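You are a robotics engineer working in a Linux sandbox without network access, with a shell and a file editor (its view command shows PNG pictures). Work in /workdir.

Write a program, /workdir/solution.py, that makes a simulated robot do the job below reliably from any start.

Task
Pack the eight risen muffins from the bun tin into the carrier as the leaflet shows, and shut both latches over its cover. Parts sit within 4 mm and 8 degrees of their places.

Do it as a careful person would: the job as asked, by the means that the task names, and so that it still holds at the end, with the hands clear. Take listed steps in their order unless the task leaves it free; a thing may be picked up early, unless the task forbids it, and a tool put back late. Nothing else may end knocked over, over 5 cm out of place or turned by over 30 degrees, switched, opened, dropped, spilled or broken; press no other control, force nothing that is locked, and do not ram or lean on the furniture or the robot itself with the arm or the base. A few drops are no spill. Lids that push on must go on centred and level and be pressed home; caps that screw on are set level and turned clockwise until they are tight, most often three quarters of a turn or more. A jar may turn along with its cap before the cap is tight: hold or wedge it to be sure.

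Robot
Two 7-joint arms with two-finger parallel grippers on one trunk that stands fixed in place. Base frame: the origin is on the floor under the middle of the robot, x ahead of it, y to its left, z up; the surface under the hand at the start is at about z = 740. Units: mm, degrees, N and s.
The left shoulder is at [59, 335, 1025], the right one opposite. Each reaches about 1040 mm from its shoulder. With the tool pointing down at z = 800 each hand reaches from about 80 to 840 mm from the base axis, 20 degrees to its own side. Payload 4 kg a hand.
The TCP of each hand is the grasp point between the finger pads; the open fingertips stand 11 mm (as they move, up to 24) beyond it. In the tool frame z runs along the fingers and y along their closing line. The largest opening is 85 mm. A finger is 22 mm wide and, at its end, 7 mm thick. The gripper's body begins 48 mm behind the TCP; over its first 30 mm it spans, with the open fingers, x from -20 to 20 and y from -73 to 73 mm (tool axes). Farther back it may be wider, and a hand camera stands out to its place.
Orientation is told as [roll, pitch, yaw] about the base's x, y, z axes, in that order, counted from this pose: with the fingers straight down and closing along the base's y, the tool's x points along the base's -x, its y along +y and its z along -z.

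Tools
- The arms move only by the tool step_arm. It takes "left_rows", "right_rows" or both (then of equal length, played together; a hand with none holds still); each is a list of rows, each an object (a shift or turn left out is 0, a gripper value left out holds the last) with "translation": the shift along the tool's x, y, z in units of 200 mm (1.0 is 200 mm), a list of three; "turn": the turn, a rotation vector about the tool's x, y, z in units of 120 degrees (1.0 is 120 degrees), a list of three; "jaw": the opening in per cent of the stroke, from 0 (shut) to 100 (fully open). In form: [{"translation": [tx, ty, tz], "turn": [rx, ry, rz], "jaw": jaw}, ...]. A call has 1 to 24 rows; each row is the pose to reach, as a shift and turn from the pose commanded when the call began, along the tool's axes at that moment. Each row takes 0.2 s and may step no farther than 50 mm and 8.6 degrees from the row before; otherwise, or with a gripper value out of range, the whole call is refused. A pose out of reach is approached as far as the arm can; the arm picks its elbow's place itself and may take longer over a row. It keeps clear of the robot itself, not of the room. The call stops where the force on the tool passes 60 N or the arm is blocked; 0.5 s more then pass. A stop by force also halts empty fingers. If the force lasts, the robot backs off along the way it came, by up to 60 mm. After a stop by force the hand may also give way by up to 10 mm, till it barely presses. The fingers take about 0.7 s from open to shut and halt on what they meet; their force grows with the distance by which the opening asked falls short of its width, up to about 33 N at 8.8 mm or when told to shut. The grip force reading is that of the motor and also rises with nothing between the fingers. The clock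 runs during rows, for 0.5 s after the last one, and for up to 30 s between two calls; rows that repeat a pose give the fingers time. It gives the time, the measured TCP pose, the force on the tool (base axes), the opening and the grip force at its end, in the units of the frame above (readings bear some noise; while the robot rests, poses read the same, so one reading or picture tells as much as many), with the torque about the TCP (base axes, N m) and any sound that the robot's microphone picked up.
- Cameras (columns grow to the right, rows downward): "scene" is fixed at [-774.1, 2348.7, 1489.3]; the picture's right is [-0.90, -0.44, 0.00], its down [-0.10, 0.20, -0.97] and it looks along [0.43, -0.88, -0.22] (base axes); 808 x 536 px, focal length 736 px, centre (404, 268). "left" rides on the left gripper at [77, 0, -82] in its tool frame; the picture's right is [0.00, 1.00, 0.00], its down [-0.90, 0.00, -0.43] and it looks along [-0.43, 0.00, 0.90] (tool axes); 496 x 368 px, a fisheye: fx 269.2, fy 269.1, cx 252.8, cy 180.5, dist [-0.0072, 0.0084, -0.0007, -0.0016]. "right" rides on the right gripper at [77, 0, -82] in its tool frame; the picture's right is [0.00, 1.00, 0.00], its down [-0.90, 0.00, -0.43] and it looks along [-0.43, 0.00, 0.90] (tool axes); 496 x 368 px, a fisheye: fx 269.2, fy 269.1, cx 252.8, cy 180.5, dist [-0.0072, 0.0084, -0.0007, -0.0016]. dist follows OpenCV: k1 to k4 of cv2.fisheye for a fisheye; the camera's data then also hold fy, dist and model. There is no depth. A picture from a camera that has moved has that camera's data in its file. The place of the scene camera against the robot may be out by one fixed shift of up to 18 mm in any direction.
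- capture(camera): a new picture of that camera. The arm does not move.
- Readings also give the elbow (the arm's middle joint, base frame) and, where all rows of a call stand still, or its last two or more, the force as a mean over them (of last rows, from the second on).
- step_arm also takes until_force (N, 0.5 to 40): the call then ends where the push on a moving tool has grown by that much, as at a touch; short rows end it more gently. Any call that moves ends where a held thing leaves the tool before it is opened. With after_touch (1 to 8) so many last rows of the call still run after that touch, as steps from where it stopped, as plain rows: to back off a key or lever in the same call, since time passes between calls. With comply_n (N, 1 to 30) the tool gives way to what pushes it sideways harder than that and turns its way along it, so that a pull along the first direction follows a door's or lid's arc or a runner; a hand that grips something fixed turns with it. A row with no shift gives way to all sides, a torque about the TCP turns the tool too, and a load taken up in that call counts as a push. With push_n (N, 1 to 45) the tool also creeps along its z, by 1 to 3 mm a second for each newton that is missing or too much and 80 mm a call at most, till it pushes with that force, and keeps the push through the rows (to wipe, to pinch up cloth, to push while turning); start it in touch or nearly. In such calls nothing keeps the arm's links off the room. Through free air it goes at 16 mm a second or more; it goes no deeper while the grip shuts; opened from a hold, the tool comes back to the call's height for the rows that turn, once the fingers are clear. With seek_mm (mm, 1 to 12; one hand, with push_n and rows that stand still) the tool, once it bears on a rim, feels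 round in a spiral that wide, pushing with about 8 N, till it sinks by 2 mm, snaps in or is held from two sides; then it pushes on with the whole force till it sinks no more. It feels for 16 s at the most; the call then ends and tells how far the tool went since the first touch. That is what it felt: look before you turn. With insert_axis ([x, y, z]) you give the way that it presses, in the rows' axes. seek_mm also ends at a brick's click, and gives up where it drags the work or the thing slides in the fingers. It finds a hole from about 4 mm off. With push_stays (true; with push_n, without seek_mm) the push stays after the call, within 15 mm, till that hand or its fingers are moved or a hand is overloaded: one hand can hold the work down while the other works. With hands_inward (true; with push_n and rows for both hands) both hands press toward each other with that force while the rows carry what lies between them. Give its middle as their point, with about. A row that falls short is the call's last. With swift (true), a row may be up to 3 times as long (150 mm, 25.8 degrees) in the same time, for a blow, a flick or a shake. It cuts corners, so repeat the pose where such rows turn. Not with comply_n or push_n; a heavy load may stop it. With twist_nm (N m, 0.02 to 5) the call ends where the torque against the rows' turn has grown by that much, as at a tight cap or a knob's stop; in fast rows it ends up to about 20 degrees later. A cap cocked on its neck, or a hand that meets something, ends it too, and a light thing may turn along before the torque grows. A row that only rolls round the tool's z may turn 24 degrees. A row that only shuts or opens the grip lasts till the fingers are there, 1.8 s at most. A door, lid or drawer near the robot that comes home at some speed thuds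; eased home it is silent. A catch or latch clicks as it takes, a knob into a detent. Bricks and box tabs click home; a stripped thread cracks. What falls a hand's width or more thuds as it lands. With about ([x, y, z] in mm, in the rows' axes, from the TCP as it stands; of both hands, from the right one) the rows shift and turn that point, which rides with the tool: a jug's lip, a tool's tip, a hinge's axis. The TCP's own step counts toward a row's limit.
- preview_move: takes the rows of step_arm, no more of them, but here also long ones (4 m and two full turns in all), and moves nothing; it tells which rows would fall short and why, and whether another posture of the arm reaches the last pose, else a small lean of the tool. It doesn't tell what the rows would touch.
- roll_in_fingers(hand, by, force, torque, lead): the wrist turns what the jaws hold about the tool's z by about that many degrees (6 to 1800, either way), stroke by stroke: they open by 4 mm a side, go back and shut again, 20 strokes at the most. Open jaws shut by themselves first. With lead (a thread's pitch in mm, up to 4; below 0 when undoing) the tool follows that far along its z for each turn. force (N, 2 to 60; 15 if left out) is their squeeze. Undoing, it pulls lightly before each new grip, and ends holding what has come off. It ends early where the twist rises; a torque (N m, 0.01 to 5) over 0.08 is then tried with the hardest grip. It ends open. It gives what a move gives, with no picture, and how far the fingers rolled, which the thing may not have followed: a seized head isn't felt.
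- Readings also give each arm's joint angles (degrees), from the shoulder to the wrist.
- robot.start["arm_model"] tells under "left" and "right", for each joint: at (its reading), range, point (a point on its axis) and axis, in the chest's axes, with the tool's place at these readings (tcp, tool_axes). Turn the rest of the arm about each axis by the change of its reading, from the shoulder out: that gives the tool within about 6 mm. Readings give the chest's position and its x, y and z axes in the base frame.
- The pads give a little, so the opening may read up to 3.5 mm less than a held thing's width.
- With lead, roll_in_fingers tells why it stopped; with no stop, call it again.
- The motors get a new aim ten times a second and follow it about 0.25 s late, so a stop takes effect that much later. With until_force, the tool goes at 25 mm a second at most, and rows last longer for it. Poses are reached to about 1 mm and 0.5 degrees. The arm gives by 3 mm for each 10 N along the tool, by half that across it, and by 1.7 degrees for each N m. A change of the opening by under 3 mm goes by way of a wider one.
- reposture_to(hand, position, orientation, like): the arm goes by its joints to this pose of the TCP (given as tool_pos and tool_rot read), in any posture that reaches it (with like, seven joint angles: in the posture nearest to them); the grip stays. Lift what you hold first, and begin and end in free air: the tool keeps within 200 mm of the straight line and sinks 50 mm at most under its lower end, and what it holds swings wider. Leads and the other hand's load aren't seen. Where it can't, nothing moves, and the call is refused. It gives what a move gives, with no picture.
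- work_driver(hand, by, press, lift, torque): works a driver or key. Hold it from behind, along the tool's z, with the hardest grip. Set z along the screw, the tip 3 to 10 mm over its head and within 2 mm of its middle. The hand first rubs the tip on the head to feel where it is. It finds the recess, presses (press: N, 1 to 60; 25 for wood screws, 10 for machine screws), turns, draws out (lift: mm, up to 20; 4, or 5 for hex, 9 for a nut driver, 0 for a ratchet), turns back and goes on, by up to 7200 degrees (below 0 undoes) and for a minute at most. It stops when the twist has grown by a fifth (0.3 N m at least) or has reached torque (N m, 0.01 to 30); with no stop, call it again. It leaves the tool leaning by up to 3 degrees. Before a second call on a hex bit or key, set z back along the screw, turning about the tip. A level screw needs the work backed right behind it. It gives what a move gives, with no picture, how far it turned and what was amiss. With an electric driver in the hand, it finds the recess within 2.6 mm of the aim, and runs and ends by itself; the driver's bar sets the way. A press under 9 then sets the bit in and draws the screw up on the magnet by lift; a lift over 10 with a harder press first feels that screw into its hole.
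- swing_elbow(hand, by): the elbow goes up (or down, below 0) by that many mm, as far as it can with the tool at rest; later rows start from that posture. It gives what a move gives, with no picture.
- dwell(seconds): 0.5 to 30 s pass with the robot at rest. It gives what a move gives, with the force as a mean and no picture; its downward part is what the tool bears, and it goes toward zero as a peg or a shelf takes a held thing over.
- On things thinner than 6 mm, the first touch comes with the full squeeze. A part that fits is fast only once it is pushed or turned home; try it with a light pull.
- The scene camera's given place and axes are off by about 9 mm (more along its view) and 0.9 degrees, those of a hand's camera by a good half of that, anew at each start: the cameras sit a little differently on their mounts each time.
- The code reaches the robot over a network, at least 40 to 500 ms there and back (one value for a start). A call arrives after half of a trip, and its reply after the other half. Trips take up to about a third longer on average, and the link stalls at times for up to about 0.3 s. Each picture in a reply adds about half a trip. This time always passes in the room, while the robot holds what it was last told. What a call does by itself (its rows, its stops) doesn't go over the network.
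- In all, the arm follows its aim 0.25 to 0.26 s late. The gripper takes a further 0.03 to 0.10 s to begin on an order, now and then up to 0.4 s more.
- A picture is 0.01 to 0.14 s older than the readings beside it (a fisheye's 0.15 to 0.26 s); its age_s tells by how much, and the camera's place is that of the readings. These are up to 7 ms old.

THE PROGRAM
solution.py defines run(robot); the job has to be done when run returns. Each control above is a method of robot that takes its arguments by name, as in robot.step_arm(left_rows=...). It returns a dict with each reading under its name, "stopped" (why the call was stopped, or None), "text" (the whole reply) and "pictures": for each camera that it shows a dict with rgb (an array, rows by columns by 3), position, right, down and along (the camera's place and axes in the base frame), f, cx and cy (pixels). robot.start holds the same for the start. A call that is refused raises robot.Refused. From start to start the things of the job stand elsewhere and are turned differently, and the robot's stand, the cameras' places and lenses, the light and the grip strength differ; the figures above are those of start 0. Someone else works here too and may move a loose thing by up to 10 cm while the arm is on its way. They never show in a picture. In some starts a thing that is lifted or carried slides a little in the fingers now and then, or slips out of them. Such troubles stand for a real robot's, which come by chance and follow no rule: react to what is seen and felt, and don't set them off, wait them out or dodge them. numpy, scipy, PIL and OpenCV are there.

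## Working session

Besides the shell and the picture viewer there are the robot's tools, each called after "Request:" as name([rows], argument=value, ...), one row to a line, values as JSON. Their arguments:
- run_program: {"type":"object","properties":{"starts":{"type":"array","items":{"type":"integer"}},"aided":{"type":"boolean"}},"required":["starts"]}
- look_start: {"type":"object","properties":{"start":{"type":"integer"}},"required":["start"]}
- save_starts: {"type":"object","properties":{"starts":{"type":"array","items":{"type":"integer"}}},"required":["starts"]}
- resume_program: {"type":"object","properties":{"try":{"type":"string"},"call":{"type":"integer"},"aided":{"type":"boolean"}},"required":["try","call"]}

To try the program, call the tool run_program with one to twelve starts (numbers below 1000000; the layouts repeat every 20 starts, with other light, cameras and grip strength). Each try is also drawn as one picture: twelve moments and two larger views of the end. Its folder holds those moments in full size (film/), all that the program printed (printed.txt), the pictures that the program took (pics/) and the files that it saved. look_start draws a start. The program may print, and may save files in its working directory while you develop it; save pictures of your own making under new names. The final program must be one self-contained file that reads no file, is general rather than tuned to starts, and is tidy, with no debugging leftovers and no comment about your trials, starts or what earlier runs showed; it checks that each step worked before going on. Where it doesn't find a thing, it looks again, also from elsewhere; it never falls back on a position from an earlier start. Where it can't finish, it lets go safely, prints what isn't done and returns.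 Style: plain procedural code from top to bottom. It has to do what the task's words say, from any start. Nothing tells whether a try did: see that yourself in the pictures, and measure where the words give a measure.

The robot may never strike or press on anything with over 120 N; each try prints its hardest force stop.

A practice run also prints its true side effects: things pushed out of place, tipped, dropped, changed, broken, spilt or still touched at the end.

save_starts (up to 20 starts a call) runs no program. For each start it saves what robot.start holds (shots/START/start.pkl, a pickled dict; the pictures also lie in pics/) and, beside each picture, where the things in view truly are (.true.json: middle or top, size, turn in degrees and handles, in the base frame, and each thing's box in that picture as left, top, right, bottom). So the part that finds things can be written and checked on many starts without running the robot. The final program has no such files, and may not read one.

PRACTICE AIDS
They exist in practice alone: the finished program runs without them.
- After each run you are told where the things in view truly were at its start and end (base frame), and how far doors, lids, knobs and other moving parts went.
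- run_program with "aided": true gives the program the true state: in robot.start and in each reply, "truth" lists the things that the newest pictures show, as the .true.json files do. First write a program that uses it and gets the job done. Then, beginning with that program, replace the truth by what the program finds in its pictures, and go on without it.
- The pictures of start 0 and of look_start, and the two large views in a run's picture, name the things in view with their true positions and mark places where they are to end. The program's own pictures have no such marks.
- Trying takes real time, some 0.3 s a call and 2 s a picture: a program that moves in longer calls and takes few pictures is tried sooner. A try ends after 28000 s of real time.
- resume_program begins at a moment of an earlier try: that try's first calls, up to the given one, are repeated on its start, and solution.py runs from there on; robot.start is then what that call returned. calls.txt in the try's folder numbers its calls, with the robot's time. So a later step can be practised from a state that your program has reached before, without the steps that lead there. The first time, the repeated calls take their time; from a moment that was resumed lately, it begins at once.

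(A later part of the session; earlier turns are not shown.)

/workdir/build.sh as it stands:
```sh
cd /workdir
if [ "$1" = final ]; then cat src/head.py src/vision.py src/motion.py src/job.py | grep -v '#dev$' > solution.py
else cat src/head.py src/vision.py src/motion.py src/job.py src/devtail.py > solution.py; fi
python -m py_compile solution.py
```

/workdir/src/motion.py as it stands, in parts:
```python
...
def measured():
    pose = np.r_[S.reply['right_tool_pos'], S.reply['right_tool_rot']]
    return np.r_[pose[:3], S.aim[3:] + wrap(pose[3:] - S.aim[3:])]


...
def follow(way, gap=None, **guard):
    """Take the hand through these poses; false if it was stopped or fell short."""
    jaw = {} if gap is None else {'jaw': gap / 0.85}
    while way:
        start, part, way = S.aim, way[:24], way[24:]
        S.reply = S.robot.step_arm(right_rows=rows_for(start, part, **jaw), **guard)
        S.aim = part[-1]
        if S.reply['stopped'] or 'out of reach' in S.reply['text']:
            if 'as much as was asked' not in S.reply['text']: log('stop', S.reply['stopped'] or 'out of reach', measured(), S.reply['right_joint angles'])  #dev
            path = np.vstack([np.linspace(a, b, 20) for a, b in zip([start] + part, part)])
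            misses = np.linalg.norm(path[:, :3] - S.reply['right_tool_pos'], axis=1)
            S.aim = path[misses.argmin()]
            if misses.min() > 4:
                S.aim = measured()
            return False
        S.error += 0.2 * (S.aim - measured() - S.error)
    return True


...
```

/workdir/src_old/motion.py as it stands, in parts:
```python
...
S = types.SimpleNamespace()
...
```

Request:
run_program(starts=[252,253,254,255,256,257,258,259,260,261,262,263])

```text
start 252: the program ran to its end; ended at 657 s after 369 calls; force stops 0; side effects: none; picture: runs/036_start252/film.png
truly, at the start (base frame, mm): carrier base middle [471.0, -267.0, 751.0], turned 28.0 degrees; flat deck middle [411.0, -506.0, 756.0], turned -93.0 degrees; legged deck middle [592.0, -503.0, 779.0], turned -90.0 degrees; small red muffin middle [448.0, 188.0, 756.0], turned -66.0 degrees; small yellow muffin middle [340.0, 211.0, 756.0], turned -125.0 degrees; small red muffin middle [682.0, 77.0, 756.0], turned 61.0 degrees; small yellow muffin middle [630.0, -36.0, 756.0], turned 20.0 degrees; small green muffin middle [397.0, 88.0, 759.0], turned -7.0 degrees; small pink muffin middle [397.0, -58.0, 759.0], turned 78.0 degrees; small green muffin middle [470.0, -58.0, 759.0], turned 125.0 degrees; small pink muffin middle [665.0, 169.0, 756.0], turned -53.0 degrees; carrier cover middle [458.0, -733.0, 801.0], turned 28.0 degrees; carrier right latch middle [572.0, -213.0, 755.0], turned to 65.0 degrees (shut 0.0, open 65.0); sunken muffin middle [470.0, 15.0, 755.0], turned 12.0 degrees; bun tin middle [470.0, 15.0, 748.0], turned -90.0 degrees; carrier left latch middle [370.0, -322.0, 755.0], turned to 65.0 degrees (shut 0.0, open 65.0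)
truly, at the end (base frame, mm): carrier base middle [470.0, -268.0, 751.0], turned 28.0 degrees; flat deck middle [470.0, -268.0, 760.0], turned -62.0 degrees; legged deck middle [470.0, -268.0, 786.0], turned -62.0 degrees; small red muffin middle [453.0, -322.0, 763.0], turned -114.0 degrees; small yellow muffin middle [524.0, -285.0, 763.0], turned -171.0 degrees; small red muffin middle [486.0, -214.0, 763.0], turned 74.0 degrees; small yellow muffin middle [416.0, -252.0, 763.0], turned 3.0 degrees; small green muffin middle [454.0, -323.0, 812.0], turned -52.0 degrees; small pink muffin middle [416.0, -253.0, 812.0], turned 45.0 degrees; small green muffin middle [486.0, -214.0, 812.0], turned 107.0 degrees; small pink muffin middle [525.0, -284.0, 812.0], turned -88.0 degrees; carrier cover middle [470.0, -268.0, 817.0], turned 28.0 degrees; carrier left latch middle [383.0, -315.0, 763.0], turned to 0.1 degrees (shut 0.0, open 65.0); carrier right latch middle [558.0, -221.0, 763.0], turned to 0.0 degrees (shut 0.0, open 65.0)
truly, parts that move: carrier right latch turns from 0 (shut) to 65 (open) degrees: 65 at the start, 0 to 65 on the way, 0 at the end; carrier left latch turns from 0 (shut) to 65 (open) degrees: 65 at the start, 0.1 to 65 on the way, 0.1 at the end
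Done: the muffins are packed and both latches are shut.

start 253: the program ran to its end; ended at 612 s after 301 calls; force stops 0; side effects: none; picture: runs/036_start253/film.png
truly, at the start (base frame, mm): carrier base middle [443.0, -123.0, 751.0], turned -103.0 degrees; flat deck middle [299.0, -363.0, 756.0], turned -89.0 degrees; legged deck middle [505.0, -403.0, 779.0], turned -10.0 degrees; small red muffin middle [297.0, 165.0, 759.0], turned -35.0 degrees; small yellow muffin middle [278.0, 20.0, 756.0], turned -89.0 degrees; small red muffin middle [577.0, 201.0, 756.0], turned 4.0 degrees; small yellow muffin middle [530.0, 58.0, 756.0], turned -55.0 degrees; small green muffin middle [352.0, 335.0, 756.0], turned 178.0 degrees; small pink muffin middle [271.0, -57.0, 756.0], turned 171.0 degrees; small green muffin middle [370.0, 92.0, 759.0], turned 125.0 degrees; small pink muffin middle [529.0, 325.0, 756.0], turned -152.0 degrees; carrier cover middle [375.0, -637.0, 801.0], turned -108.0 degrees; sunken muffin middle [370.0, 165.0, 755.0], turned 12.0 degrees; carrier right latch middle [418.0, -235.0, 755.0], turned to 65.0 degrees (shut 0.0, open 65.0); bun tin middle [370.0, 165.0, 748.0], turned -90.0 degrees; carrier left latch middle [469.0, -11.0, 755.0], turned to 65.0 degrees (shut 0.0, open 65.0)
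truly, at the end (base frame, mm): carrier base middle [443.0, -123.0, 751.0], turned -103.0 degrees; flat deck middle [443.0, -123.0, 760.0], turned -13.0 degrees; legged deck middle [444.0, -123.0, 786.0], turned 77.0 degrees; small red muffin middle [414.0, -76.0, 763.0], turned -48.0 degrees; small yellow muffin middle [395.0, -153.0, 763.0], turned -132.0 degrees; small red muffin middle [473.0, -171.0, 763.0], turned -24.0 degrees; small yellow muffin middle [491.0, -93.0, 763.0], turned -52.0 degrees; small green muffin middle [474.0, -171.0, 812.0], turned 134.0 degrees; small pink muffin middle [396.0, -153.0, 812.0], turned 143.0 degrees; small green muffin middle [414.0, -76.0, 812.0], turned 96.0 degrees; small pink muffin middle [492.0, -95.0, 812.0], turned 180.0 degrees; carrier cover middle [444.0, -124.0, 817.0], turned -103.0 degrees; carrier right latch middle [420.0, -220.0, 763.0], turned to 0.1 degrees (shut 0.0, open 65.0); carrier left latch middle [466.0, -26.0, 763.0], turned to 0.0 degrees (shut 0.0, open 65.0); carrier leaflet middle [713.0, -195.0, 873.0], turned -89.0 degrees; folded blue t-shirt middle [542.0, 571.0, 771.0], turned -89.0 degrees
truly, parts that move: carrier right latch turns from 0 (shut) to 65 (open) degrees: 65 at the start, 0.1 to 65 on the way, 0.1 at the end; carrier left latch turns from 0 (shut) to 65 (open) degrees: 65 at the start, 0 to 65 on the way, 0 at the end
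Done: the muffins are packed and both latches are shut.

start 254: the program ran to its end; ended at 545 s after 298 calls; force stops 0; side effects: none; picture: runs/036_start254/film.png
truly, at the start (base frame, mm): carrier base middle [408.0, -246.0, 751.0], turned -87.0 degrees; flat deck middle [341.0, -489.0, 756.0], turned -91.0 degrees; legged deck middle [533.0, -486.0, 779.0], turned -95.0 degrees; small red muffin middle [412.0, 207.0, 756.0], turned 104.0 degrees; small yellow muffin middle [420.0, 88.0, 759.0], turned 40.0 degrees; small red muffin middle [598.0, 37.0, 756.0], turned -59.0 degrees; small yellow muffin middle [493.0, 15.0, 759.0], turned 106.0 degrees; small green muffin middle [347.0, 88.0, 759.0], turned -7.0 degrees; small pink muffin middle [576.0, -91.0, 756.0], turned -103.0 degrees; small green muffin middle [420.0, -58.0, 759.0], turned 125.0 degrees; small pink muffin middle [582.0, 181.0, 756.0], turned 136.0 degrees; carrier cover middle [457.0, -732.0, 801.0], turned 58.0 degrees; carrier right latch middle [413.0, -361.0, 755.0], turned to 65.0 degrees (shut 0.0, open 65.0); sunken muffin middle [420.0, 15.0, 755.0], turned 12.0 degrees; bun tin middle [420.0, 15.0, 748.0], turned -90.0 degrees; carrier leaflet middle [750.0, -257.0, 873.0], turned -89.0 degrees
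truly, at the end (base frame, mm): carrier base middle [408.0, -246.0, 751.0], turned -87.0 degrees; flat deck middle [407.0, -246.0, 760.0], turned -87.0 degrees; legged deck middle [407.0, -245.0, 786.0], turned -87.0 degrees; small red muffin middle [449.0, -284.0, 763.0], turned 61.0 degrees; small yellow muffin middle [445.0, -204.0, 763.0], turned 43.0 degrees; small red muffin middle [366.0, -208.0, 763.0], turned -72.0 degrees; small yellow muffin middle [369.0, -288.0, 763.0], turned 108.0 degrees; small green muffin middle [449.0, -283.0, 812.0], turned -50.0 degrees; small pink muffin middle [370.0, -287.0, 812.0], turned -85.0 degrees; small green muffin middle [366.0, -207.0, 812.0], turned 112.0 degrees; small pink muffin middle [445.0, -204.0, 812.0], turned 125.0 degrees; carrier cover middle [408.0, -247.0, 817.0], turned 93.0 degrees; carrier right latch middle [413.0, -346.0, 763.0], turned to 0.1 degrees (shut 0.0, open 65.0); carrier left latch middle [403.0, -147.0, 763.0], turned to 0.0 degrees (shut 0.0, open 65.0); carrier leaflet middle [750.0, -257.0, 873.0], turned -89.0 degrees; sunken muffin middle [420.0, 15.0, 755.0], turned 12.0 degrees
truly, parts that move: carrier right latch turns from 0 (shut) to 65 (open) degrees: 65 at the start, 0.1 to 65 on the way, 0.1 at the end; carrier left latch turns from 0 (shut) to 65 (open) degrees: 65 at the start, 0 to 65 on the way, 0 at the end
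Done: the muffins are packed and both latches are shut.

start 255: the program ran to its end; ended at 506 s after 304 calls; force stops 0; side effects: none; picture: runs/036_start255/film.png
truly, at the start (base frame, mm): carrier base middle [505.0, -161.0, 751.0], turned -93.0 degrees; flat deck middle [397.0, -384.0, 756.0], turned -80.0 degrees; legged deck middle [605.0, -377.0, 779.0], turned 99.0 degrees; small red muffin middle [397.0, 115.0, 759.0], turned -35.0 degrees; small yellow muffin middle [351.0, 299.0, 756.0], turned -10.0 degrees; small red muffin middle [639.0, 49.0, 756.0], turned -173.0 degrees; small yellow muffin middle [335.0, -64.0, 756.0], turned -21.0 degrees; small green muffin middle [656.0, 161.0, 756.0], turned -120.0 degrees; small pink muffin middle [670.0, -62.0, 756.0], turned -96.0 degrees; small green muffin middle [470.0, 42.0, 759.0], turned 125.0 degrees; small pink muffin middle [474.0, 287.0, 756.0], turned -9.0 degrees; carrier cover middle [495.0, -640.0, 801.0], turned 164.0 degrees; sunken muffin middle [470.0, 115.0, 755.0], turned 12.0 degrees; bun tin middle [470.0, 115.0, 748.0], turned -90.0 degrees; carrier right latch middle [499.0, -276.0, 755.0], turned to 65.0 degrees (shut 0.0, open 65.0); carrier left latch middle [510.0, -47.0, 755.0], turned to 65.0 degrees (shut 0.0, open 65.0)
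truly, at the end (base frame, mm): carrier base middle [505.0, -161.0, 751.0], turned -93.0 degrees; flat deck middle [505.0, -162.0, 760.0], turned -3.0 degrees; legged deck middle [506.0, -162.0, 786.0], turned 87.0 degrees; small red muffin middle [543.0, -203.0, 763.0], turned -37.0 degrees; small yellow muffin middle [547.0, -125.0, 763.0], turned -58.0 degrees; small red muffin middle [467.0, -119.0, 763.0], turned -174.0 degrees; small yellow muffin middle [464.0, -200.0, 763.0], turned -54.0 degrees; small green muffin middle [544.0, -204.0, 812.0], turned -138.0 degrees; small pink muffin middle [464.0, -200.0, 812.0], turned -82.0 degrees; small green muffin middle [468.0, -120.0, 812.0], turned 106.0 degrees; small pink muffin middle [548.0, -123.0, 812.0], turned -41.0 degrees; carrier cover middle [505.0, -160.0, 817.0], turned -93.0 degrees; carrier right latch middle [500.0, -260.0, 763.0], turned to 0.1 degrees (shut 0.0, open 65.0); carrier left latch middle [510.0, -62.0, 763.0], turned to 0.0 degrees (shut 0.0, open 65.0); carrier leaflet middle [813.0, -72.0, 873.0], turned -90.0 degrees
truly, parts that move: carrier right latch turns from 0 (shut) to 65 (open) degrees: 65 at the start, 0.1 to 65 on the way, 0.1 at the end; carrier left latch turns from 0 (shut) to 65 (open) degrees: 65 at the start, 0 to 65 on the way, 0 at the end
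Done: the muffins are packed and both latches are shut.

start 256: the program ran to its end; ended at 515 s after 240 calls; force stops 0; side effects: none; picture: runs/036_start256/film.png
truly, at the start (base frame, mm): carrier base middle [456.0, -141.0, 751.0], turned 179.0 degrees; flat deck middle [280.0, -365.0, 756.0], turned -90.0 degrees; legged deck middle [478.0, -355.0, 779.0], turned -90.0 degrees; small red muffin middle [541.0, 72.0, 756.0], turned -107.0 degrees; small yellow muffin middle [370.0, 238.0, 759.0], turned 40.0 degrees; small red muffin middle [450.0, 12.0, 756.0], turned -26.0 degrees; small yellow muffin middle [272.0, -63.0, 756.0], turned 0.0 degrees; small green muffin middle [523.0, 163.0, 756.0], turned 6.0 degrees; small pink muffin middle [269.0, 24.0, 756.0], turned 107.0 degrees; small green muffin middle [326.0, 348.0, 756.0], turned 69.0 degrees; small pink muffin middle [509.0, 323.0, 756.0], turned 25.0 degrees; carrier cover middle [400.0, -598.0, 801.0], turned 31.0 degrees; carrier left latch middle [570.0, -142.0, 755.0], turned to 65.0 degrees (shut 0.0, open 65.0); carrier leaflet middle [718.0, -160.0, 873.0], turned -93.0 degrees; sunken muffin middle [370.0, 165.0, 755.0], turned 12.0 degrees; carrier right latch middle [341.0, -139.0, 755.0], turned to 65.0 degrees (shut 0.0, open 65.0)
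truly, at the end (base frame, mm): carrier base middle [456.0, -141.0, 751.0], turned 179.0 degrees; flat deck middle [456.0, -141.0, 760.0], turned -91.0 degrees; legged deck middle [456.0, -142.0, 786.0], turned -91.0 degrees; small red muffin middle [416.0, -181.0, 763.0], turned -123.0 degrees; small yellow muffin middle [496.0, -182.0, 763.0], turned -6.0 degrees; small red muffin middle [496.0, -102.0, 763.0], turned -57.0 degrees; small yellow muffin middle [417.0, -101.0, 763.0], turned -14.0 degrees; small green muffin middle [497.0, -103.0, 812.0], turned 20.0 degrees; small pink muffin middle [418.0, -101.0, 812.0], turned 77.0 degrees; small green muffin middle [275.0, 342.0, 756.0], turned 70.0 degrees; small pink muffin middle [496.0, -182.0, 812.0], turned -7.0 degrees; carrier cover middle [400.0, -598.0, 801.0], turned 31.0 degrees; sunken muffin middle [370.0, 165.0, 755.0], turned 12.0 degrees; bun tin middle [370.0, 165.0, 748.0], turned -90.0 degrees; folded blue t-shirt middle [542.0, 571.0, 771.0], turned -89.0 degrees; folded navy t-shirt middle [545.0, 575.0, 750.0], turned -91.0 degrees
truly, parts that move: carrier left latch turns from 0 (shut) to 65 (open) degrees: 65 at the start, 65 to 65 on the way, 65 at the end; carrier right latch turns from 0 (shut) to 65 (open) degrees: 65 at the start, 65 to 65 on the way, 65 at the end
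Stopped (it found no way there; nothing moved). Not done: upper muffins, cover, latches.

start 257: the program ran to its end; ended at 635 s after 342 calls; force stops 0; side effects: none; picture: runs/036_start257/film.png
truly, at the start (base frame, mm): carrier base middle [520.0, -137.0, 751.0], turned 96.0 degrees; flat deck middle [352.0, -377.0, 756.0], turned -93.0 degrees; legged deck middle [544.0, -354.0, 779.0], turned -85.0 degrees; small red muffin middle [560.0, 47.0, 756.0], turned 65.0 degrees; small yellow muffin middle [420.0, 238.0, 759.0], turned 40.0 degrees; small red muffin middle [324.0, -39.0, 756.0], turned -12.0 degrees; small yellow muffin middle [576.0, 157.0, 756.0], turned 76.0 degrees; small green muffin middle [426.0, 349.0, 756.0], turned 144.0 degrees; small pink muffin middle [360.0, -140.0, 756.0], turned -113.0 degrees; small green muffin middle [420.0, 92.0, 759.0], turned 125.0 degrees; small pink muffin middle [493.0, 238.0, 759.0], turned -54.0 degrees; carrier cover middle [486.0, -598.0, 801.0], turned -177.0 degrees; carrier left latch middle [532.0, -251.0, 755.0], turned to 65.0 degrees (shut 0.0, open 65.0); sunken muffin middle [420.0, 165.0, 755.0], turned 12.0 degrees; bun tin middle [420.0, 165.0, 748.0], turned -90.0 degrees; carrier leaflet middle [750.0, -188.0, 873.0], turned -90.0 degrees
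truly, at the end (base frame, mm): carrier base middle [520.0, -137.0, 751.0], turned 96.0 degrees; flat deck middle [519.0, -137.0, 760.0], turned -84.0 degrees; legged deck middle [520.0, -137.0, 786.0], turned -84.0 degrees; small red muffin middle [564.0, -172.0, 763.0], turned -4.0 degrees; small yellow muffin middle [555.0, -93.0, 763.0], turned 46.0 degrees; small red muffin middle [476.0, -102.0, 763.0], turned -35.0 degrees; small yellow muffin middle [484.0, -180.0, 763.0], turned 98.0 degrees; small green muffin middle [564.0, -172.0, 812.0], turned 106.0 degrees; small pink muffin middle [486.0, -181.0, 812.0], turned -121.0 degrees; small green muffin middle [477.0, -101.0, 812.0], turned 102.0 degrees; small pink muffin middle [556.0, -94.0, 812.0], turned -77.0 degrees; carrier cover middle [520.0, -139.0, 817.0], turned -84.0 degrees; carrier left latch middle [531.0, -236.0, 763.0], turned to 0.1 degrees (shut 0.0, open 65.0); carrier leaflet middle [750.0, -188.0, 873.0], turned -90.0 degrees; carrier right latch middle [509.0, -39.0, 763.0], turned to 0.0 degrees (shut 0.0, open 65.0)
truly, parts that move: carrier left latch turns from 0 (shut) to 65 (open) degrees: 65 at the start, 0.1 to 65 on the way, 0.1 at the end; carrier right latch turns from 0 (shut) to 65 (open) degrees: 65 at the start, 0 to 65 on the way, 0 at the end
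Done: the muffins are packed and both latches are shut.

start 258: the program ran to its end; ended at 793 s after 411 calls; force stops 0; side effects: none; picture: runs/036_start258/film.png
truly, at the start (base frame, mm): carrier base middle [391.0, -266.0, 751.0], turned -163.0 degrees; flat deck middle [349.0, -489.0, 756.0], turned -95.0 degrees; legged deck middle [543.0, -486.0, 779.0], turned -87.0 degrees; small red muffin middle [347.0, 15.0, 759.0], turned -35.0 degrees; small yellow muffin middle [589.0, -52.0, 756.0], turned 120.0 degrees; small red muffin middle [581.0, 58.0, 756.0], turned -82.0 degrees; small yellow muffin middle [296.0, 195.0, 756.0], turned 44.0 degrees; small green muffin middle [347.0, 88.0, 759.0], turned -7.0 degrees; small pink muffin middle [588.0, -274.0, 756.0], turned 54.0 degrees; small green muffin middle [420.0, -58.0, 759.0], turned 125.0 degrees; small pink muffin middle [550.0, 198.0, 756.0], turned 149.0 degrees; carrier cover middle [441.0, -706.0, 801.0], turned 97.0 degrees; carrier left latch middle [500.0, -233.0, 755.0], turned to 65.0 degrees (shut 0.0, open 65.0); sunken muffin middle [420.0, 15.0, 755.0], turned 12.0 degrees; carrier leaflet middle [767.0, -266.0, 873.0], turned -84.0 degrees; bun tin middle [420.0, 15.0, 748.0], turned -90.0 degrees
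truly, at the end (base frame, mm): carrier base middle [390.0, -266.0, 751.0], turned -163.0 degrees; flat deck middle [389.0, -266.0, 760.0], turned -73.0 degrees; legged deck middle [390.0, -266.0, 786.0], turned -73.0 degrees; small red muffin middle [416.0, -216.0, 763.0], turned -17.0 degrees; small yellow muffin middle [339.0, -240.0, 763.0], turned 121.0 degrees; small red muffin middle [363.0, -315.0, 763.0], turned -126.0 degrees; small yellow muffin middle [440.0, -292.0, 763.0], turned -15.0 degrees; small green muffin middle [363.0, -316.0, 812.0], turned -44.0 degrees; small pink muffin middle [341.0, -240.0, 812.0], turned 72.0 degrees; small green muffin middle [417.0, -217.0, 812.0], turned 113.0 degrees; small pink muffin middle [439.0, -293.0, 812.0], turned 141.0 degrees; carrier cover middle [389.0, -267.0, 817.0], turned -163.0 degrees; carrier right latch middle [295.0, -295.0, 763.0], turned to 0.1 degrees (shut 0.0, open 65.0); carrier left latch middle [485.0, -237.0, 763.0], turned to 0.0 degrees (shut 0.0, open 65.0)
truly, parts that move: carrier left latch turns from 0 (shut) to 65 (open) degrees: 65 at the start, 0 to 65 on the way, 0 at the end; carrier right latch turns from 0 (shut) to 65 (open) degrees: 65 at the start, 0.1 to 65 on the way, 0.1 at the end
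Done: the muffins are packed and both latches are shut.

start 259: the program ran to its end; ended at 510 s after 299 calls; force stops 0; side effects: none; picture: runs/036_start259/film.png
truly, at the start (base frame, mm): carrier base middle [439.0, -279.0, 751.0], turned -10.0 degrees; flat deck middle [307.0, -512.0, 756.0], turned -93.0 degrees; legged deck middle [507.0, -502.0, 779.0], turned -80.0 degrees; small red muffin middle [297.0, 15.0, 759.0], turned -35.0 degrees; small yellow muffin middle [550.0, -71.0, 756.0], turned -68.0 degrees; small red muffin middle [443.0, -58.0, 759.0], turned 31.0 degrees; small yellow muffin middle [443.0, 15.0, 759.0], turned 106.0 degrees; small green muffin middle [376.0, 181.0, 756.0], turned 13.0 degrees; small pink muffin middle [261.0, -167.0, 756.0], turned 103.0 degrees; small green muffin middle [370.0, -58.0, 759.0], turned 125.0 degrees; small pink muffin middle [613.0, 87.0, 756.0], turned -47.0 degrees; carrier cover middle [432.0, -764.0, 801.0], turned 156.0 degrees; carrier right latch middle [551.0, -300.0, 755.0], turned to 65.0 degrees (shut 0.0, open 65.0); carrier leaflet middle [715.0, -273.0, 873.0], turned -90.0 degrees; sunken muffin middle [370.0, 15.0, 755.0], turned 12.0 degrees; bun tin middle [370.0, 15.0, 748.0], turned -90.0 degrees
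truly, at the end (base frame, mm): carrier base middle [441.0, -279.0, 751.0], turned -10.0 degrees; flat deck middle [442.0, -280.0, 760.0], turned -10.0 degrees; legged deck middle [442.0, -280.0, 786.0], turned -10.0 degrees; small red muffin middle [488.0, -249.0, 763.0], turned -45.0 degrees; small yellow muffin middle [473.0, -326.0, 763.0], turned -93.0 degrees; small red muffin middle [395.0, -312.0, 763.0], turned 21.0 degrees; small yellow muffin middle [409.0, -234.0, 763.0], turned 95.0 degrees; small green muffin middle [488.0, -249.0, 812.0], turned -43.0 degrees; small pink muffin middle [474.0, -327.0, 812.0], turned 63.0 degrees; small green muffin middle [396.0, -313.0, 812.0], turned 85.0 degrees; small pink muffin middle [409.0, -234.0, 812.0], turned -71.0 degrees; carrier cover middle [441.0, -280.0, 817.0], turned 169.0 degrees; carrier right latch middle [539.0, -297.0, 763.0], turned to 0.1 degrees (shut 0.0, open 65.0); carrier leaflet middle [715.0, -273.0, 873.0], turned -90.0 degrees; carrier left latch middle [343.0, -261.0, 763.0], turned to 0.0 degrees (shut 0.0, open 65.0); folded blue t-shirt middle [542.0, 421.0, 771.0], turned -89.0 degrees
truly, parts that move: carrier right latch turns from 0 (shut) to 65 (open) degrees: 65 at the start, 0.1 to 65 on the way, 0.1 at the end; carrier left latch turns from 0 (shut) to 65 (open) degrees: 65 at the start, 0 to 65 on the way, 0 at the end
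Done: the muffins are packed and both latches are shut.

start 260: the program ran to its end; ended at 580 s after 298 calls; force stops 0; side effects: none; picture: runs/036_start260/film.png
truly, at the start (base frame, mm): carrier base middle [439.0, -152.0, 751.0], turned 81.0 degrees; flat deck middle [280.0, -431.0, 756.0], turned -91.0 degrees; legged deck middle [479.0, -393.0, 779.0], turned -86.0 degrees; small red muffin middle [297.0, 115.0, 759.0], turned -35.0 degrees; small yellow muffin middle [248.0, 286.0, 756.0], turned 131.0 degrees; small red muffin middle [271.0, -271.0, 756.0], turned 150.0 degrees; small yellow muffin middle [443.0, 115.0, 759.0], turned 106.0 degrees; small green muffin middle [604.0, 178.0, 756.0], turned -168.0 degrees; small pink muffin middle [277.0, -62.0, 756.0], turned -160.0 degrees; small green muffin middle [527.0, 58.0, 756.0], turned -77.0 degrees; small pink muffin middle [455.0, 276.0, 756.0], turned 121.0 degrees; carrier cover middle [421.0, -672.0, 801.0], turned 131.0 degrees; carrier leaflet middle [705.0, -110.0, 873.0], turned -95.0 degrees; carrier left latch middle [420.0, -265.0, 755.0], turned to 65.0 degrees (shut 0.0, open 65.0); carrier right latch middle [458.0, -39.0, 755.0], turned to 65.0 degrees (shut 0.0, open 65.0); sunken muffin middle [370.0, 115.0, 755.0], turned 12.0 degrees
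truly, at the end (base frame, mm): carrier base middle [439.0, -152.0, 751.0], turned 81.0 degrees; flat deck middle [439.0, -152.0, 760.0], turned -9.0 degrees; legged deck middle [439.0, -152.0, 786.0], turned -9.0 degrees; small red muffin middle [471.0, -199.0, 763.0], turned -44.0 degrees; small yellow muffin middle [485.0, -119.0, 763.0], turned 77.0 degrees; small red muffin middle [406.0, -106.0, 763.0], turned 157.0 degrees; small yellow muffin middle [393.0, -185.0, 763.0], turned 96.0 degrees; small green muffin middle [472.0, -198.0, 812.0], turned 161.0 degrees; small pink muffin middle [393.0, -184.0, 812.0], turned -179.0 degrees; small green muffin middle [407.0, -106.0, 812.0], turned -70.0 degrees; small pink muffin middle [485.0, -119.0, 812.0], turned 83.0 degrees; carrier cover middle [440.0, -151.0, 817.0], turned -99.0 degrees; carrier left latch middle [423.0, -250.0, 763.0], turned to 0.1 degrees (shut 0.0, open 65.0); carrier right latch middle [455.0, -54.0, 763.0], turned to 0.0 degrees (shut 0.0, open 65.0); carrier leaflet middle [705.0, -110.0, 873.0], turned -95.0 degrees; folded blue t-shirt middle [542.0, 521.0, 771.0], turned -89.0 degrees
truly, parts that move: carrier left latch turns from 0 (shut) to 65 (open) degrees: 65 at the start, 0.1 to 65 on the way, 0.1 at the end; carrier right latch turns from 0 (shut) to 65 (open) degrees: 65 at the start, 0 to 65 on the way, 0 at the end
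Done: the muffins are packed and both latches are shut.

start 261: the program ran to its end; ended at 544 s after 301 calls; force stops 0; side effects: none; picture: runs/036_start261/film.png
truly, at the start (base frame, mm): carrier base middle [496.0, -193.0, 751.0], turned -174.0 degrees; flat deck middle [344.0, -443.0, 756.0], turned -89.0 degrees; legged deck middle [559.0, -439.0, 779.0], turned -84.0 degrees; small red muffin middle [317.0, -235.0, 756.0], turned -114.0 degrees; small yellow muffin middle [420.0, 138.0, 759.0], turned 40.0 degrees; small red muffin middle [493.0, -8.0, 759.0], turned 31.0 degrees; small yellow muffin middle [328.0, 254.0, 756.0], turned 82.0 degrees; small green muffin middle [347.0, 138.0, 759.0], turned -7.0 degrees; small pink muffin middle [444.0, 237.0, 756.0], turned -89.0 degrees; small green muffin middle [420.0, -8.0, 759.0], turned 125.0 degrees; small pink muffin middle [570.0, 131.0, 756.0], turned -109.0 degrees; carrier cover middle [415.0, -723.0, 801.0], turned 15.0 degrees; sunken muffin middle [420.0, 65.0, 755.0], turned 12.0 degrees; bun tin middle [420.0, 65.0, 748.0], turned -90.0 degrees; carrier left latch middle [610.0, -181.0, 755.0], turned to 65.0 degrees (shut 0.0, open 65.0); carrier right latch middle [382.0, -205.0, 755.0], turned to 65.0 degrees (shut 0.0, open 65.0)
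truly, at the end (base frame, mm): carrier base middle [498.0, -193.0, 751.0], turned -174.0 degrees; flat deck middle [498.0, -194.0, 760.0], turned -84.0 degrees; legged deck middle [498.0, -194.0, 786.0], turned -84.0 degrees; small red muffin middle [463.0, -238.0, 763.0], turned -122.0 degrees; small yellow muffin middle [454.0, -159.0, 763.0], turned 46.0 degrees; small red muffin middle [533.0, -150.0, 763.0], turned 38.0 degrees; small yellow muffin middle [542.0, -229.0, 763.0], turned 28.0 degrees; small green muffin middle [462.0, -237.0, 812.0], turned -48.0 degrees; small pink muffin middle [542.0, -229.0, 812.0], turned -128.0 degrees; small green muffin middle [534.0, -150.0, 812.0], turned 102.0 degrees; small pink muffin middle [455.0, -158.0, 812.0], turned -73.0 degrees; carrier cover middle [497.0, -194.0, 817.0], turned 6.0 degrees; carrier right latch middle [399.0, -203.0, 763.0], turned to 0.1 degrees (shut 0.0, open 65.0); carrier left latch middle [597.0, -183.0, 763.0], turned to 0.0 degrees (shut 0.0, open 65.0); carrier leaflet middle [741.0, -99.0, 873.0], turned -89.0 degrees; sunken muffin middle [420.0, 65.0, 755.0], turned 12.0 degrees
truly, parts that move: carrier left latch turns from 0 (shut) to 65 (open) degrees: 65 at the start, 0 to 65 on the way, 0 at the end; carrier right latch turns from 0 (shut) to 65 (open) degrees: 65 at the start, 0.1 to 65 on the way, 0.1 at the end
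Done: the muffins are packed and both latches are shut.

start 262: the program ran to its end; ended at 498 s after 295 calls; force stops 0; side effects: none; picture: runs/036_start262/film.png
truly, at the start (base frame, mm): carrier base middle [468.0, -202.0, 751.0], turned -110.0 degrees; flat deck middle [335.0, -457.0, 756.0], turned -93.0 degrees; legged deck middle [525.0, -433.0, 779.0], turned -91.0 degrees; small red muffin middle [347.0, 65.0, 759.0], turned -35.0 degrees; small yellow muffin middle [590.0, 17.0, 756.0], turned -66.0 degrees; small red muffin middle [562.0, 100.0, 756.0], turned -176.0 degrees; small yellow muffin middle [633.0, 213.0, 756.0], turned 50.0 degrees; small green muffin middle [347.0, 138.0, 759.0], turned -7.0 degrees; small pink muffin middle [347.0, -8.0, 759.0], turned 78.0 degrees; small green muffin middle [420.0, -8.0, 759.0], turned 125.0 degrees; small pink muffin middle [445.0, 247.0, 756.0], turned 117.0 degrees; carrier cover middle [433.0, -679.0, 801.0], turned -1.0 degrees; carrier right latch middle [429.0, -310.0, 755.0], turned to 65.0 degrees (shut 0.0, open 65.0); carrier left latch middle [508.0, -94.0, 755.0], turned to 65.0 degrees (shut 0.0, open 65.0); sunken muffin middle [420.0, 65.0, 755.0], turned 12.0 degrees; bun tin middle [420.0, 65.0, 748.0], turned -90.0 degrees
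truly, at the end (base frame, mm): carrier base middle [469.0, -201.0, 751.0], turned -110.0 degrees; flat deck middle [469.0, -201.0, 760.0], turned -20.0 degrees; legged deck middle [469.0, -200.0, 786.0], turned -20.0 degrees; small red muffin middle [445.0, -149.0, 763.0], turned -54.0 degrees; small yellow muffin middle [419.0, -225.0, 763.0], turned -85.0 degrees; small red muffin middle [492.0, -252.0, 763.0], turned -151.0 degrees; small yellow muffin middle [520.0, -177.0, 763.0], turned 30.0 degrees; small green muffin middle [493.0, -252.0, 812.0], turned -55.0 degrees; small pink muffin middle [418.0, -225.0, 812.0], turned 58.0 degrees; small green muffin middle [445.0, -150.0, 812.0], turned 104.0 degrees; small pink muffin middle [520.0, -178.0, 812.0], turned 81.0 degrees; carrier cover middle [469.0, -202.0, 817.0], turned 70.0 degrees; carrier right latch middle [435.0, -294.0, 763.0], turned to 0.1 degrees (shut 0.0, open 65.0); carrier left latch middle [503.0, -108.0, 763.0], turned to 0.0 degrees (shut 0.0, open 65.0); carrier leaflet middle [752.0, -203.0, 873.0], turned -93.0 degrees; sunken muffin middle [420.0, 65.0, 755.0], turned 12.0 degrees
truly, parts that move: carrier right latch turns from 0 (shut) to 65 (open) degrees: 65 at the start, 0.1 to 65 on the way, 0.1 at the end; carrier left latch turns from 0 (shut) to 65 (open) degrees: 65 at the start, 0 to 65 on the way, 0 at the end
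Done: the muffins are packed and both latches are shut.

start 263: the program ran to its end; ended at 518 s after 308 calls; force stops 0; side effects: none; picture: runs/036_start263/film.png
truly, at the start (base frame, mm): carrier base middle [461.0, -198.0, 751.0], turned -94.0 degrees; flat deck middle [298.0, -408.0, 756.0], turned -89.0 degrees; legged deck middle [488.0, -405.0, 779.0], turned -91.0 degrees; small red muffin middle [281.0, -125.0, 756.0], turned 15.0 degrees; small yellow muffin middle [370.0, 188.0, 759.0], turned 40.0 degrees; small red muffin middle [537.0, -17.0, 756.0], turned -114.0 degrees; small yellow muffin middle [565.0, 201.0, 756.0], turned -86.0 degrees; small green muffin middle [498.0, 293.0, 756.0], turned 155.0 degrees; small pink muffin middle [297.0, 42.0, 759.0], turned 78.0 degrees; small green muffin middle [388.0, -35.0, 756.0], turned -98.0 degrees; small pink muffin middle [325.0, 306.0, 756.0], turned -111.0 degrees; carrier cover middle [447.0, -621.0, 801.0], turned -162.0 degrees; carrier right latch middle [452.0, -312.0, 755.0], turned to 65.0 degrees (shut 0.0, open 65.0); sunken muffin middle [370.0, 115.0, 755.0], turned 12.0 degrees; bun tin middle [370.0, 115.0, 748.0], turned -90.0 degrees; carrier left latch middle [470.0, -84.0, 755.0], turned to 65.0 degrees (shut 0.0, open 65.0)
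truly, at the end (base frame, mm): carrier base middle [461.0, -198.0, 751.0], turned -94.0 degrees; flat deck middle [461.0, -199.0, 760.0], turned -4.0 degrees; legged deck middle [461.0, -199.0, 786.0], turned -94.0 degrees; small red muffin middle [424.0, -156.0, 763.0], turned -5.0 degrees; small yellow muffin middle [418.0, -235.0, 763.0], turned -10.0 degrees; small red muffin middle [498.0, -242.0, 763.0], turned -133.0 degrees; small yellow muffin middle [503.0, -162.0, 763.0], turned -106.0 degrees; small green muffin middle [498.0, -241.0, 812.0], turned 106.0 degrees; small pink muffin middle [418.0, -235.0, 812.0], turned 29.0 degrees; small green muffin middle [425.0, -156.0, 812.0], turned -131.0 degrees; small pink muffin middle [504.0, -162.0, 812.0], turned -159.0 degrees; carrier cover middle [460.0, -199.0, 817.0], turned -94.0 degrees; carrier right latch middle [453.0, -298.0, 763.0], turned to 0.1 degrees (shut 0.0, open 65.0); carrier left latch middle [469.0, -99.0, 763.0], turned to 0.0 degrees (shut 0.0, open 65.0); carrier leaflet middle [703.0, -122.0, 873.0], turned -93.0 degrees; folded blue t-shirt middle [542.0, 521.0, 771.0], turned -89.0 degrees
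truly, parts that move: carrier right latch turns from 0 (shut) to 65 (open) degrees: 65 at the start, 0.1 to 65 on the way, 0.1 at the end; carrier left latch turns from 0 (shut) to 65 (open) degrees: 65 at the start, 0 to 65 on the way, 0 at the end
Done: the muffins are packed and both latches are shut.
```

```bash
cd /workdir; ls runs/036_start256 runs/036_start256/pics | tail -30; tail -42 runs/036_start256/calls.txt | cut -c1-330
```

```text
223_right.json
223_right.png
230_right.json
230_right.png
232_right.json
232_right.png
237_right.json
237_right.png
242_right.json
242_right.png
248_right.json
248_right.png
250_right.json
250_right.png
254_right.json
254_right.png
257_right.json
257_right.png
260_right.json
260_right.png
264_right.json
264_right.png
267_right.json
267_right.png
270_right.json
270_right.png
273_right.json
273_right.png
276_right.json
276_right.png
198 413.8 s step_arm
199 418.4 s step_arm
200 418.9 s capture
201 420.7 s step_arm
202 422.9 s step_arm
203 424.4 s step_arm
204 424.9 s capture
205 428.3 s step_arm
206 430.2 s step_arm
207 431.8 s step_arm
208 437.3 s step_arm
209 439.6 s reposture_to
210 440.1 s capture
211 442.4 s step_arm
212 442.9 s capture
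213 448.5 s step_arm
214 452.9 s reposture_to
215 453.4 s capture
216 456.1 s step_arm
217 457.7 s reposture_to
218 458.2 s capture
219 464.1 s step_arm
220 467.0 s reposture_to
221 467.5 s capture
222 470.9 s step_arm
223 474.4 s reposture_to
224 474.9 s capture
225 478.5 s step_arm
226 480.6 s reposture_to
227 481.1 s capture
228 484.8 s step_arm
229 486.7 s reposture_to
230 487.2 s capture
231 490.6 s step_arm
232 494.4 s reposture_to
233 495.0 s capture
234 498.0 s step_arm
235 499.6 s reposture_to
236 500.1 s capture
237 508.4 s step_arm
238 512.0 s step_arm
239 514.7 s step_arm
```

View /workdir/runs/036_start256/film.png

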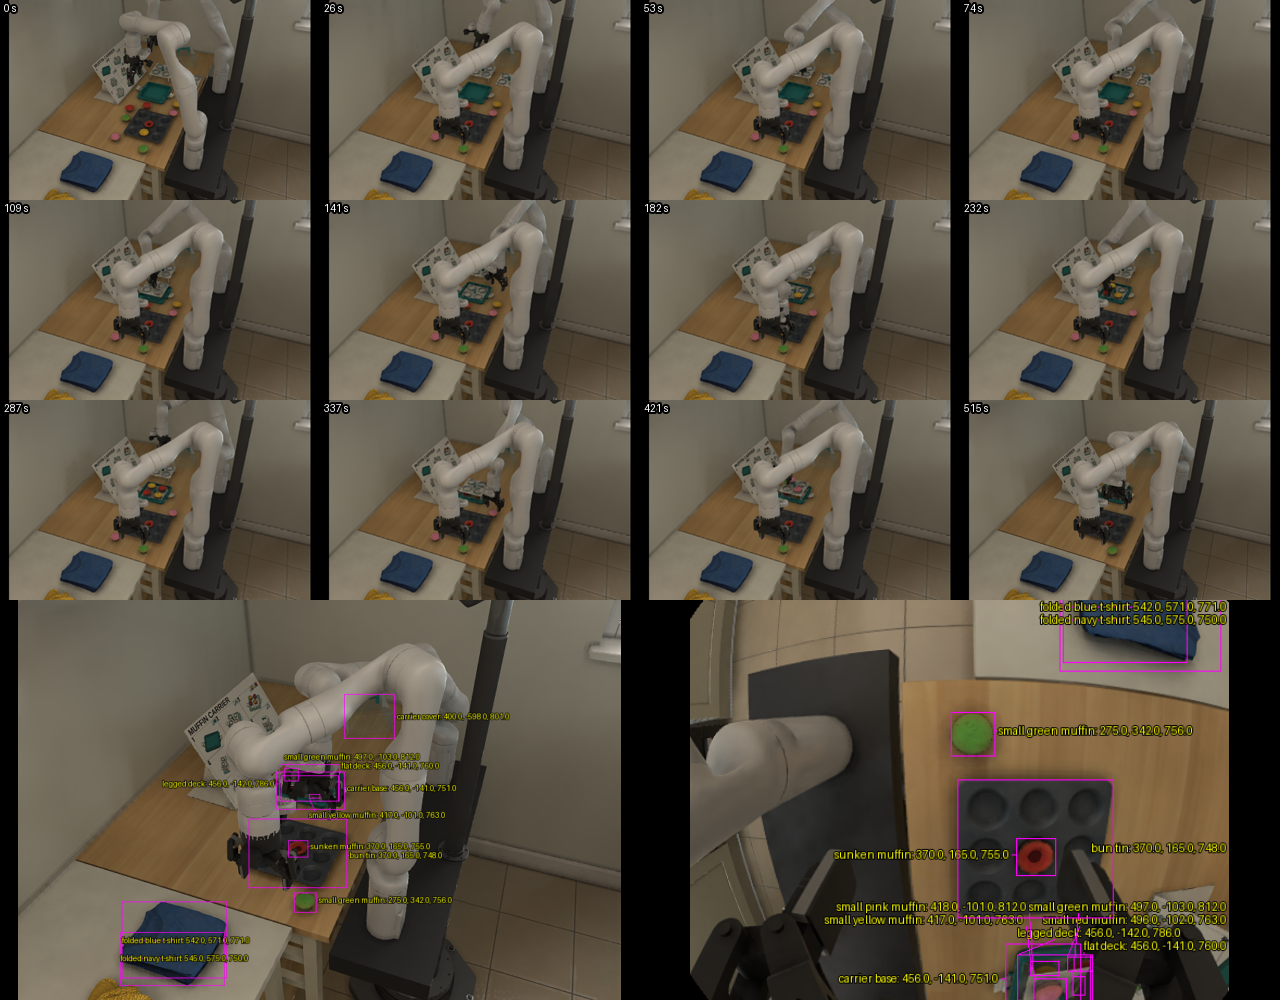

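```bash
cd /workdir; for s in 252 257 258; do echo == $s; grep -c . runs/036_start$s/calls.txt; done; python - <<'EOF'
p='src/motion.py'; s=open(p).read()
a="measured(), S.reply['right_joint angles'])  #dev\n"
b="measured(), S.reply['right_joint angles'], 'aim', S.aim, 'start', start, S.reply['text'][:400])  #dev\n"
assert a in s; open(p,'w').write(s.replace(a,b))
EOF
sh build.sh
```

```text
== 252
369
== 257
342
== 258
411
```

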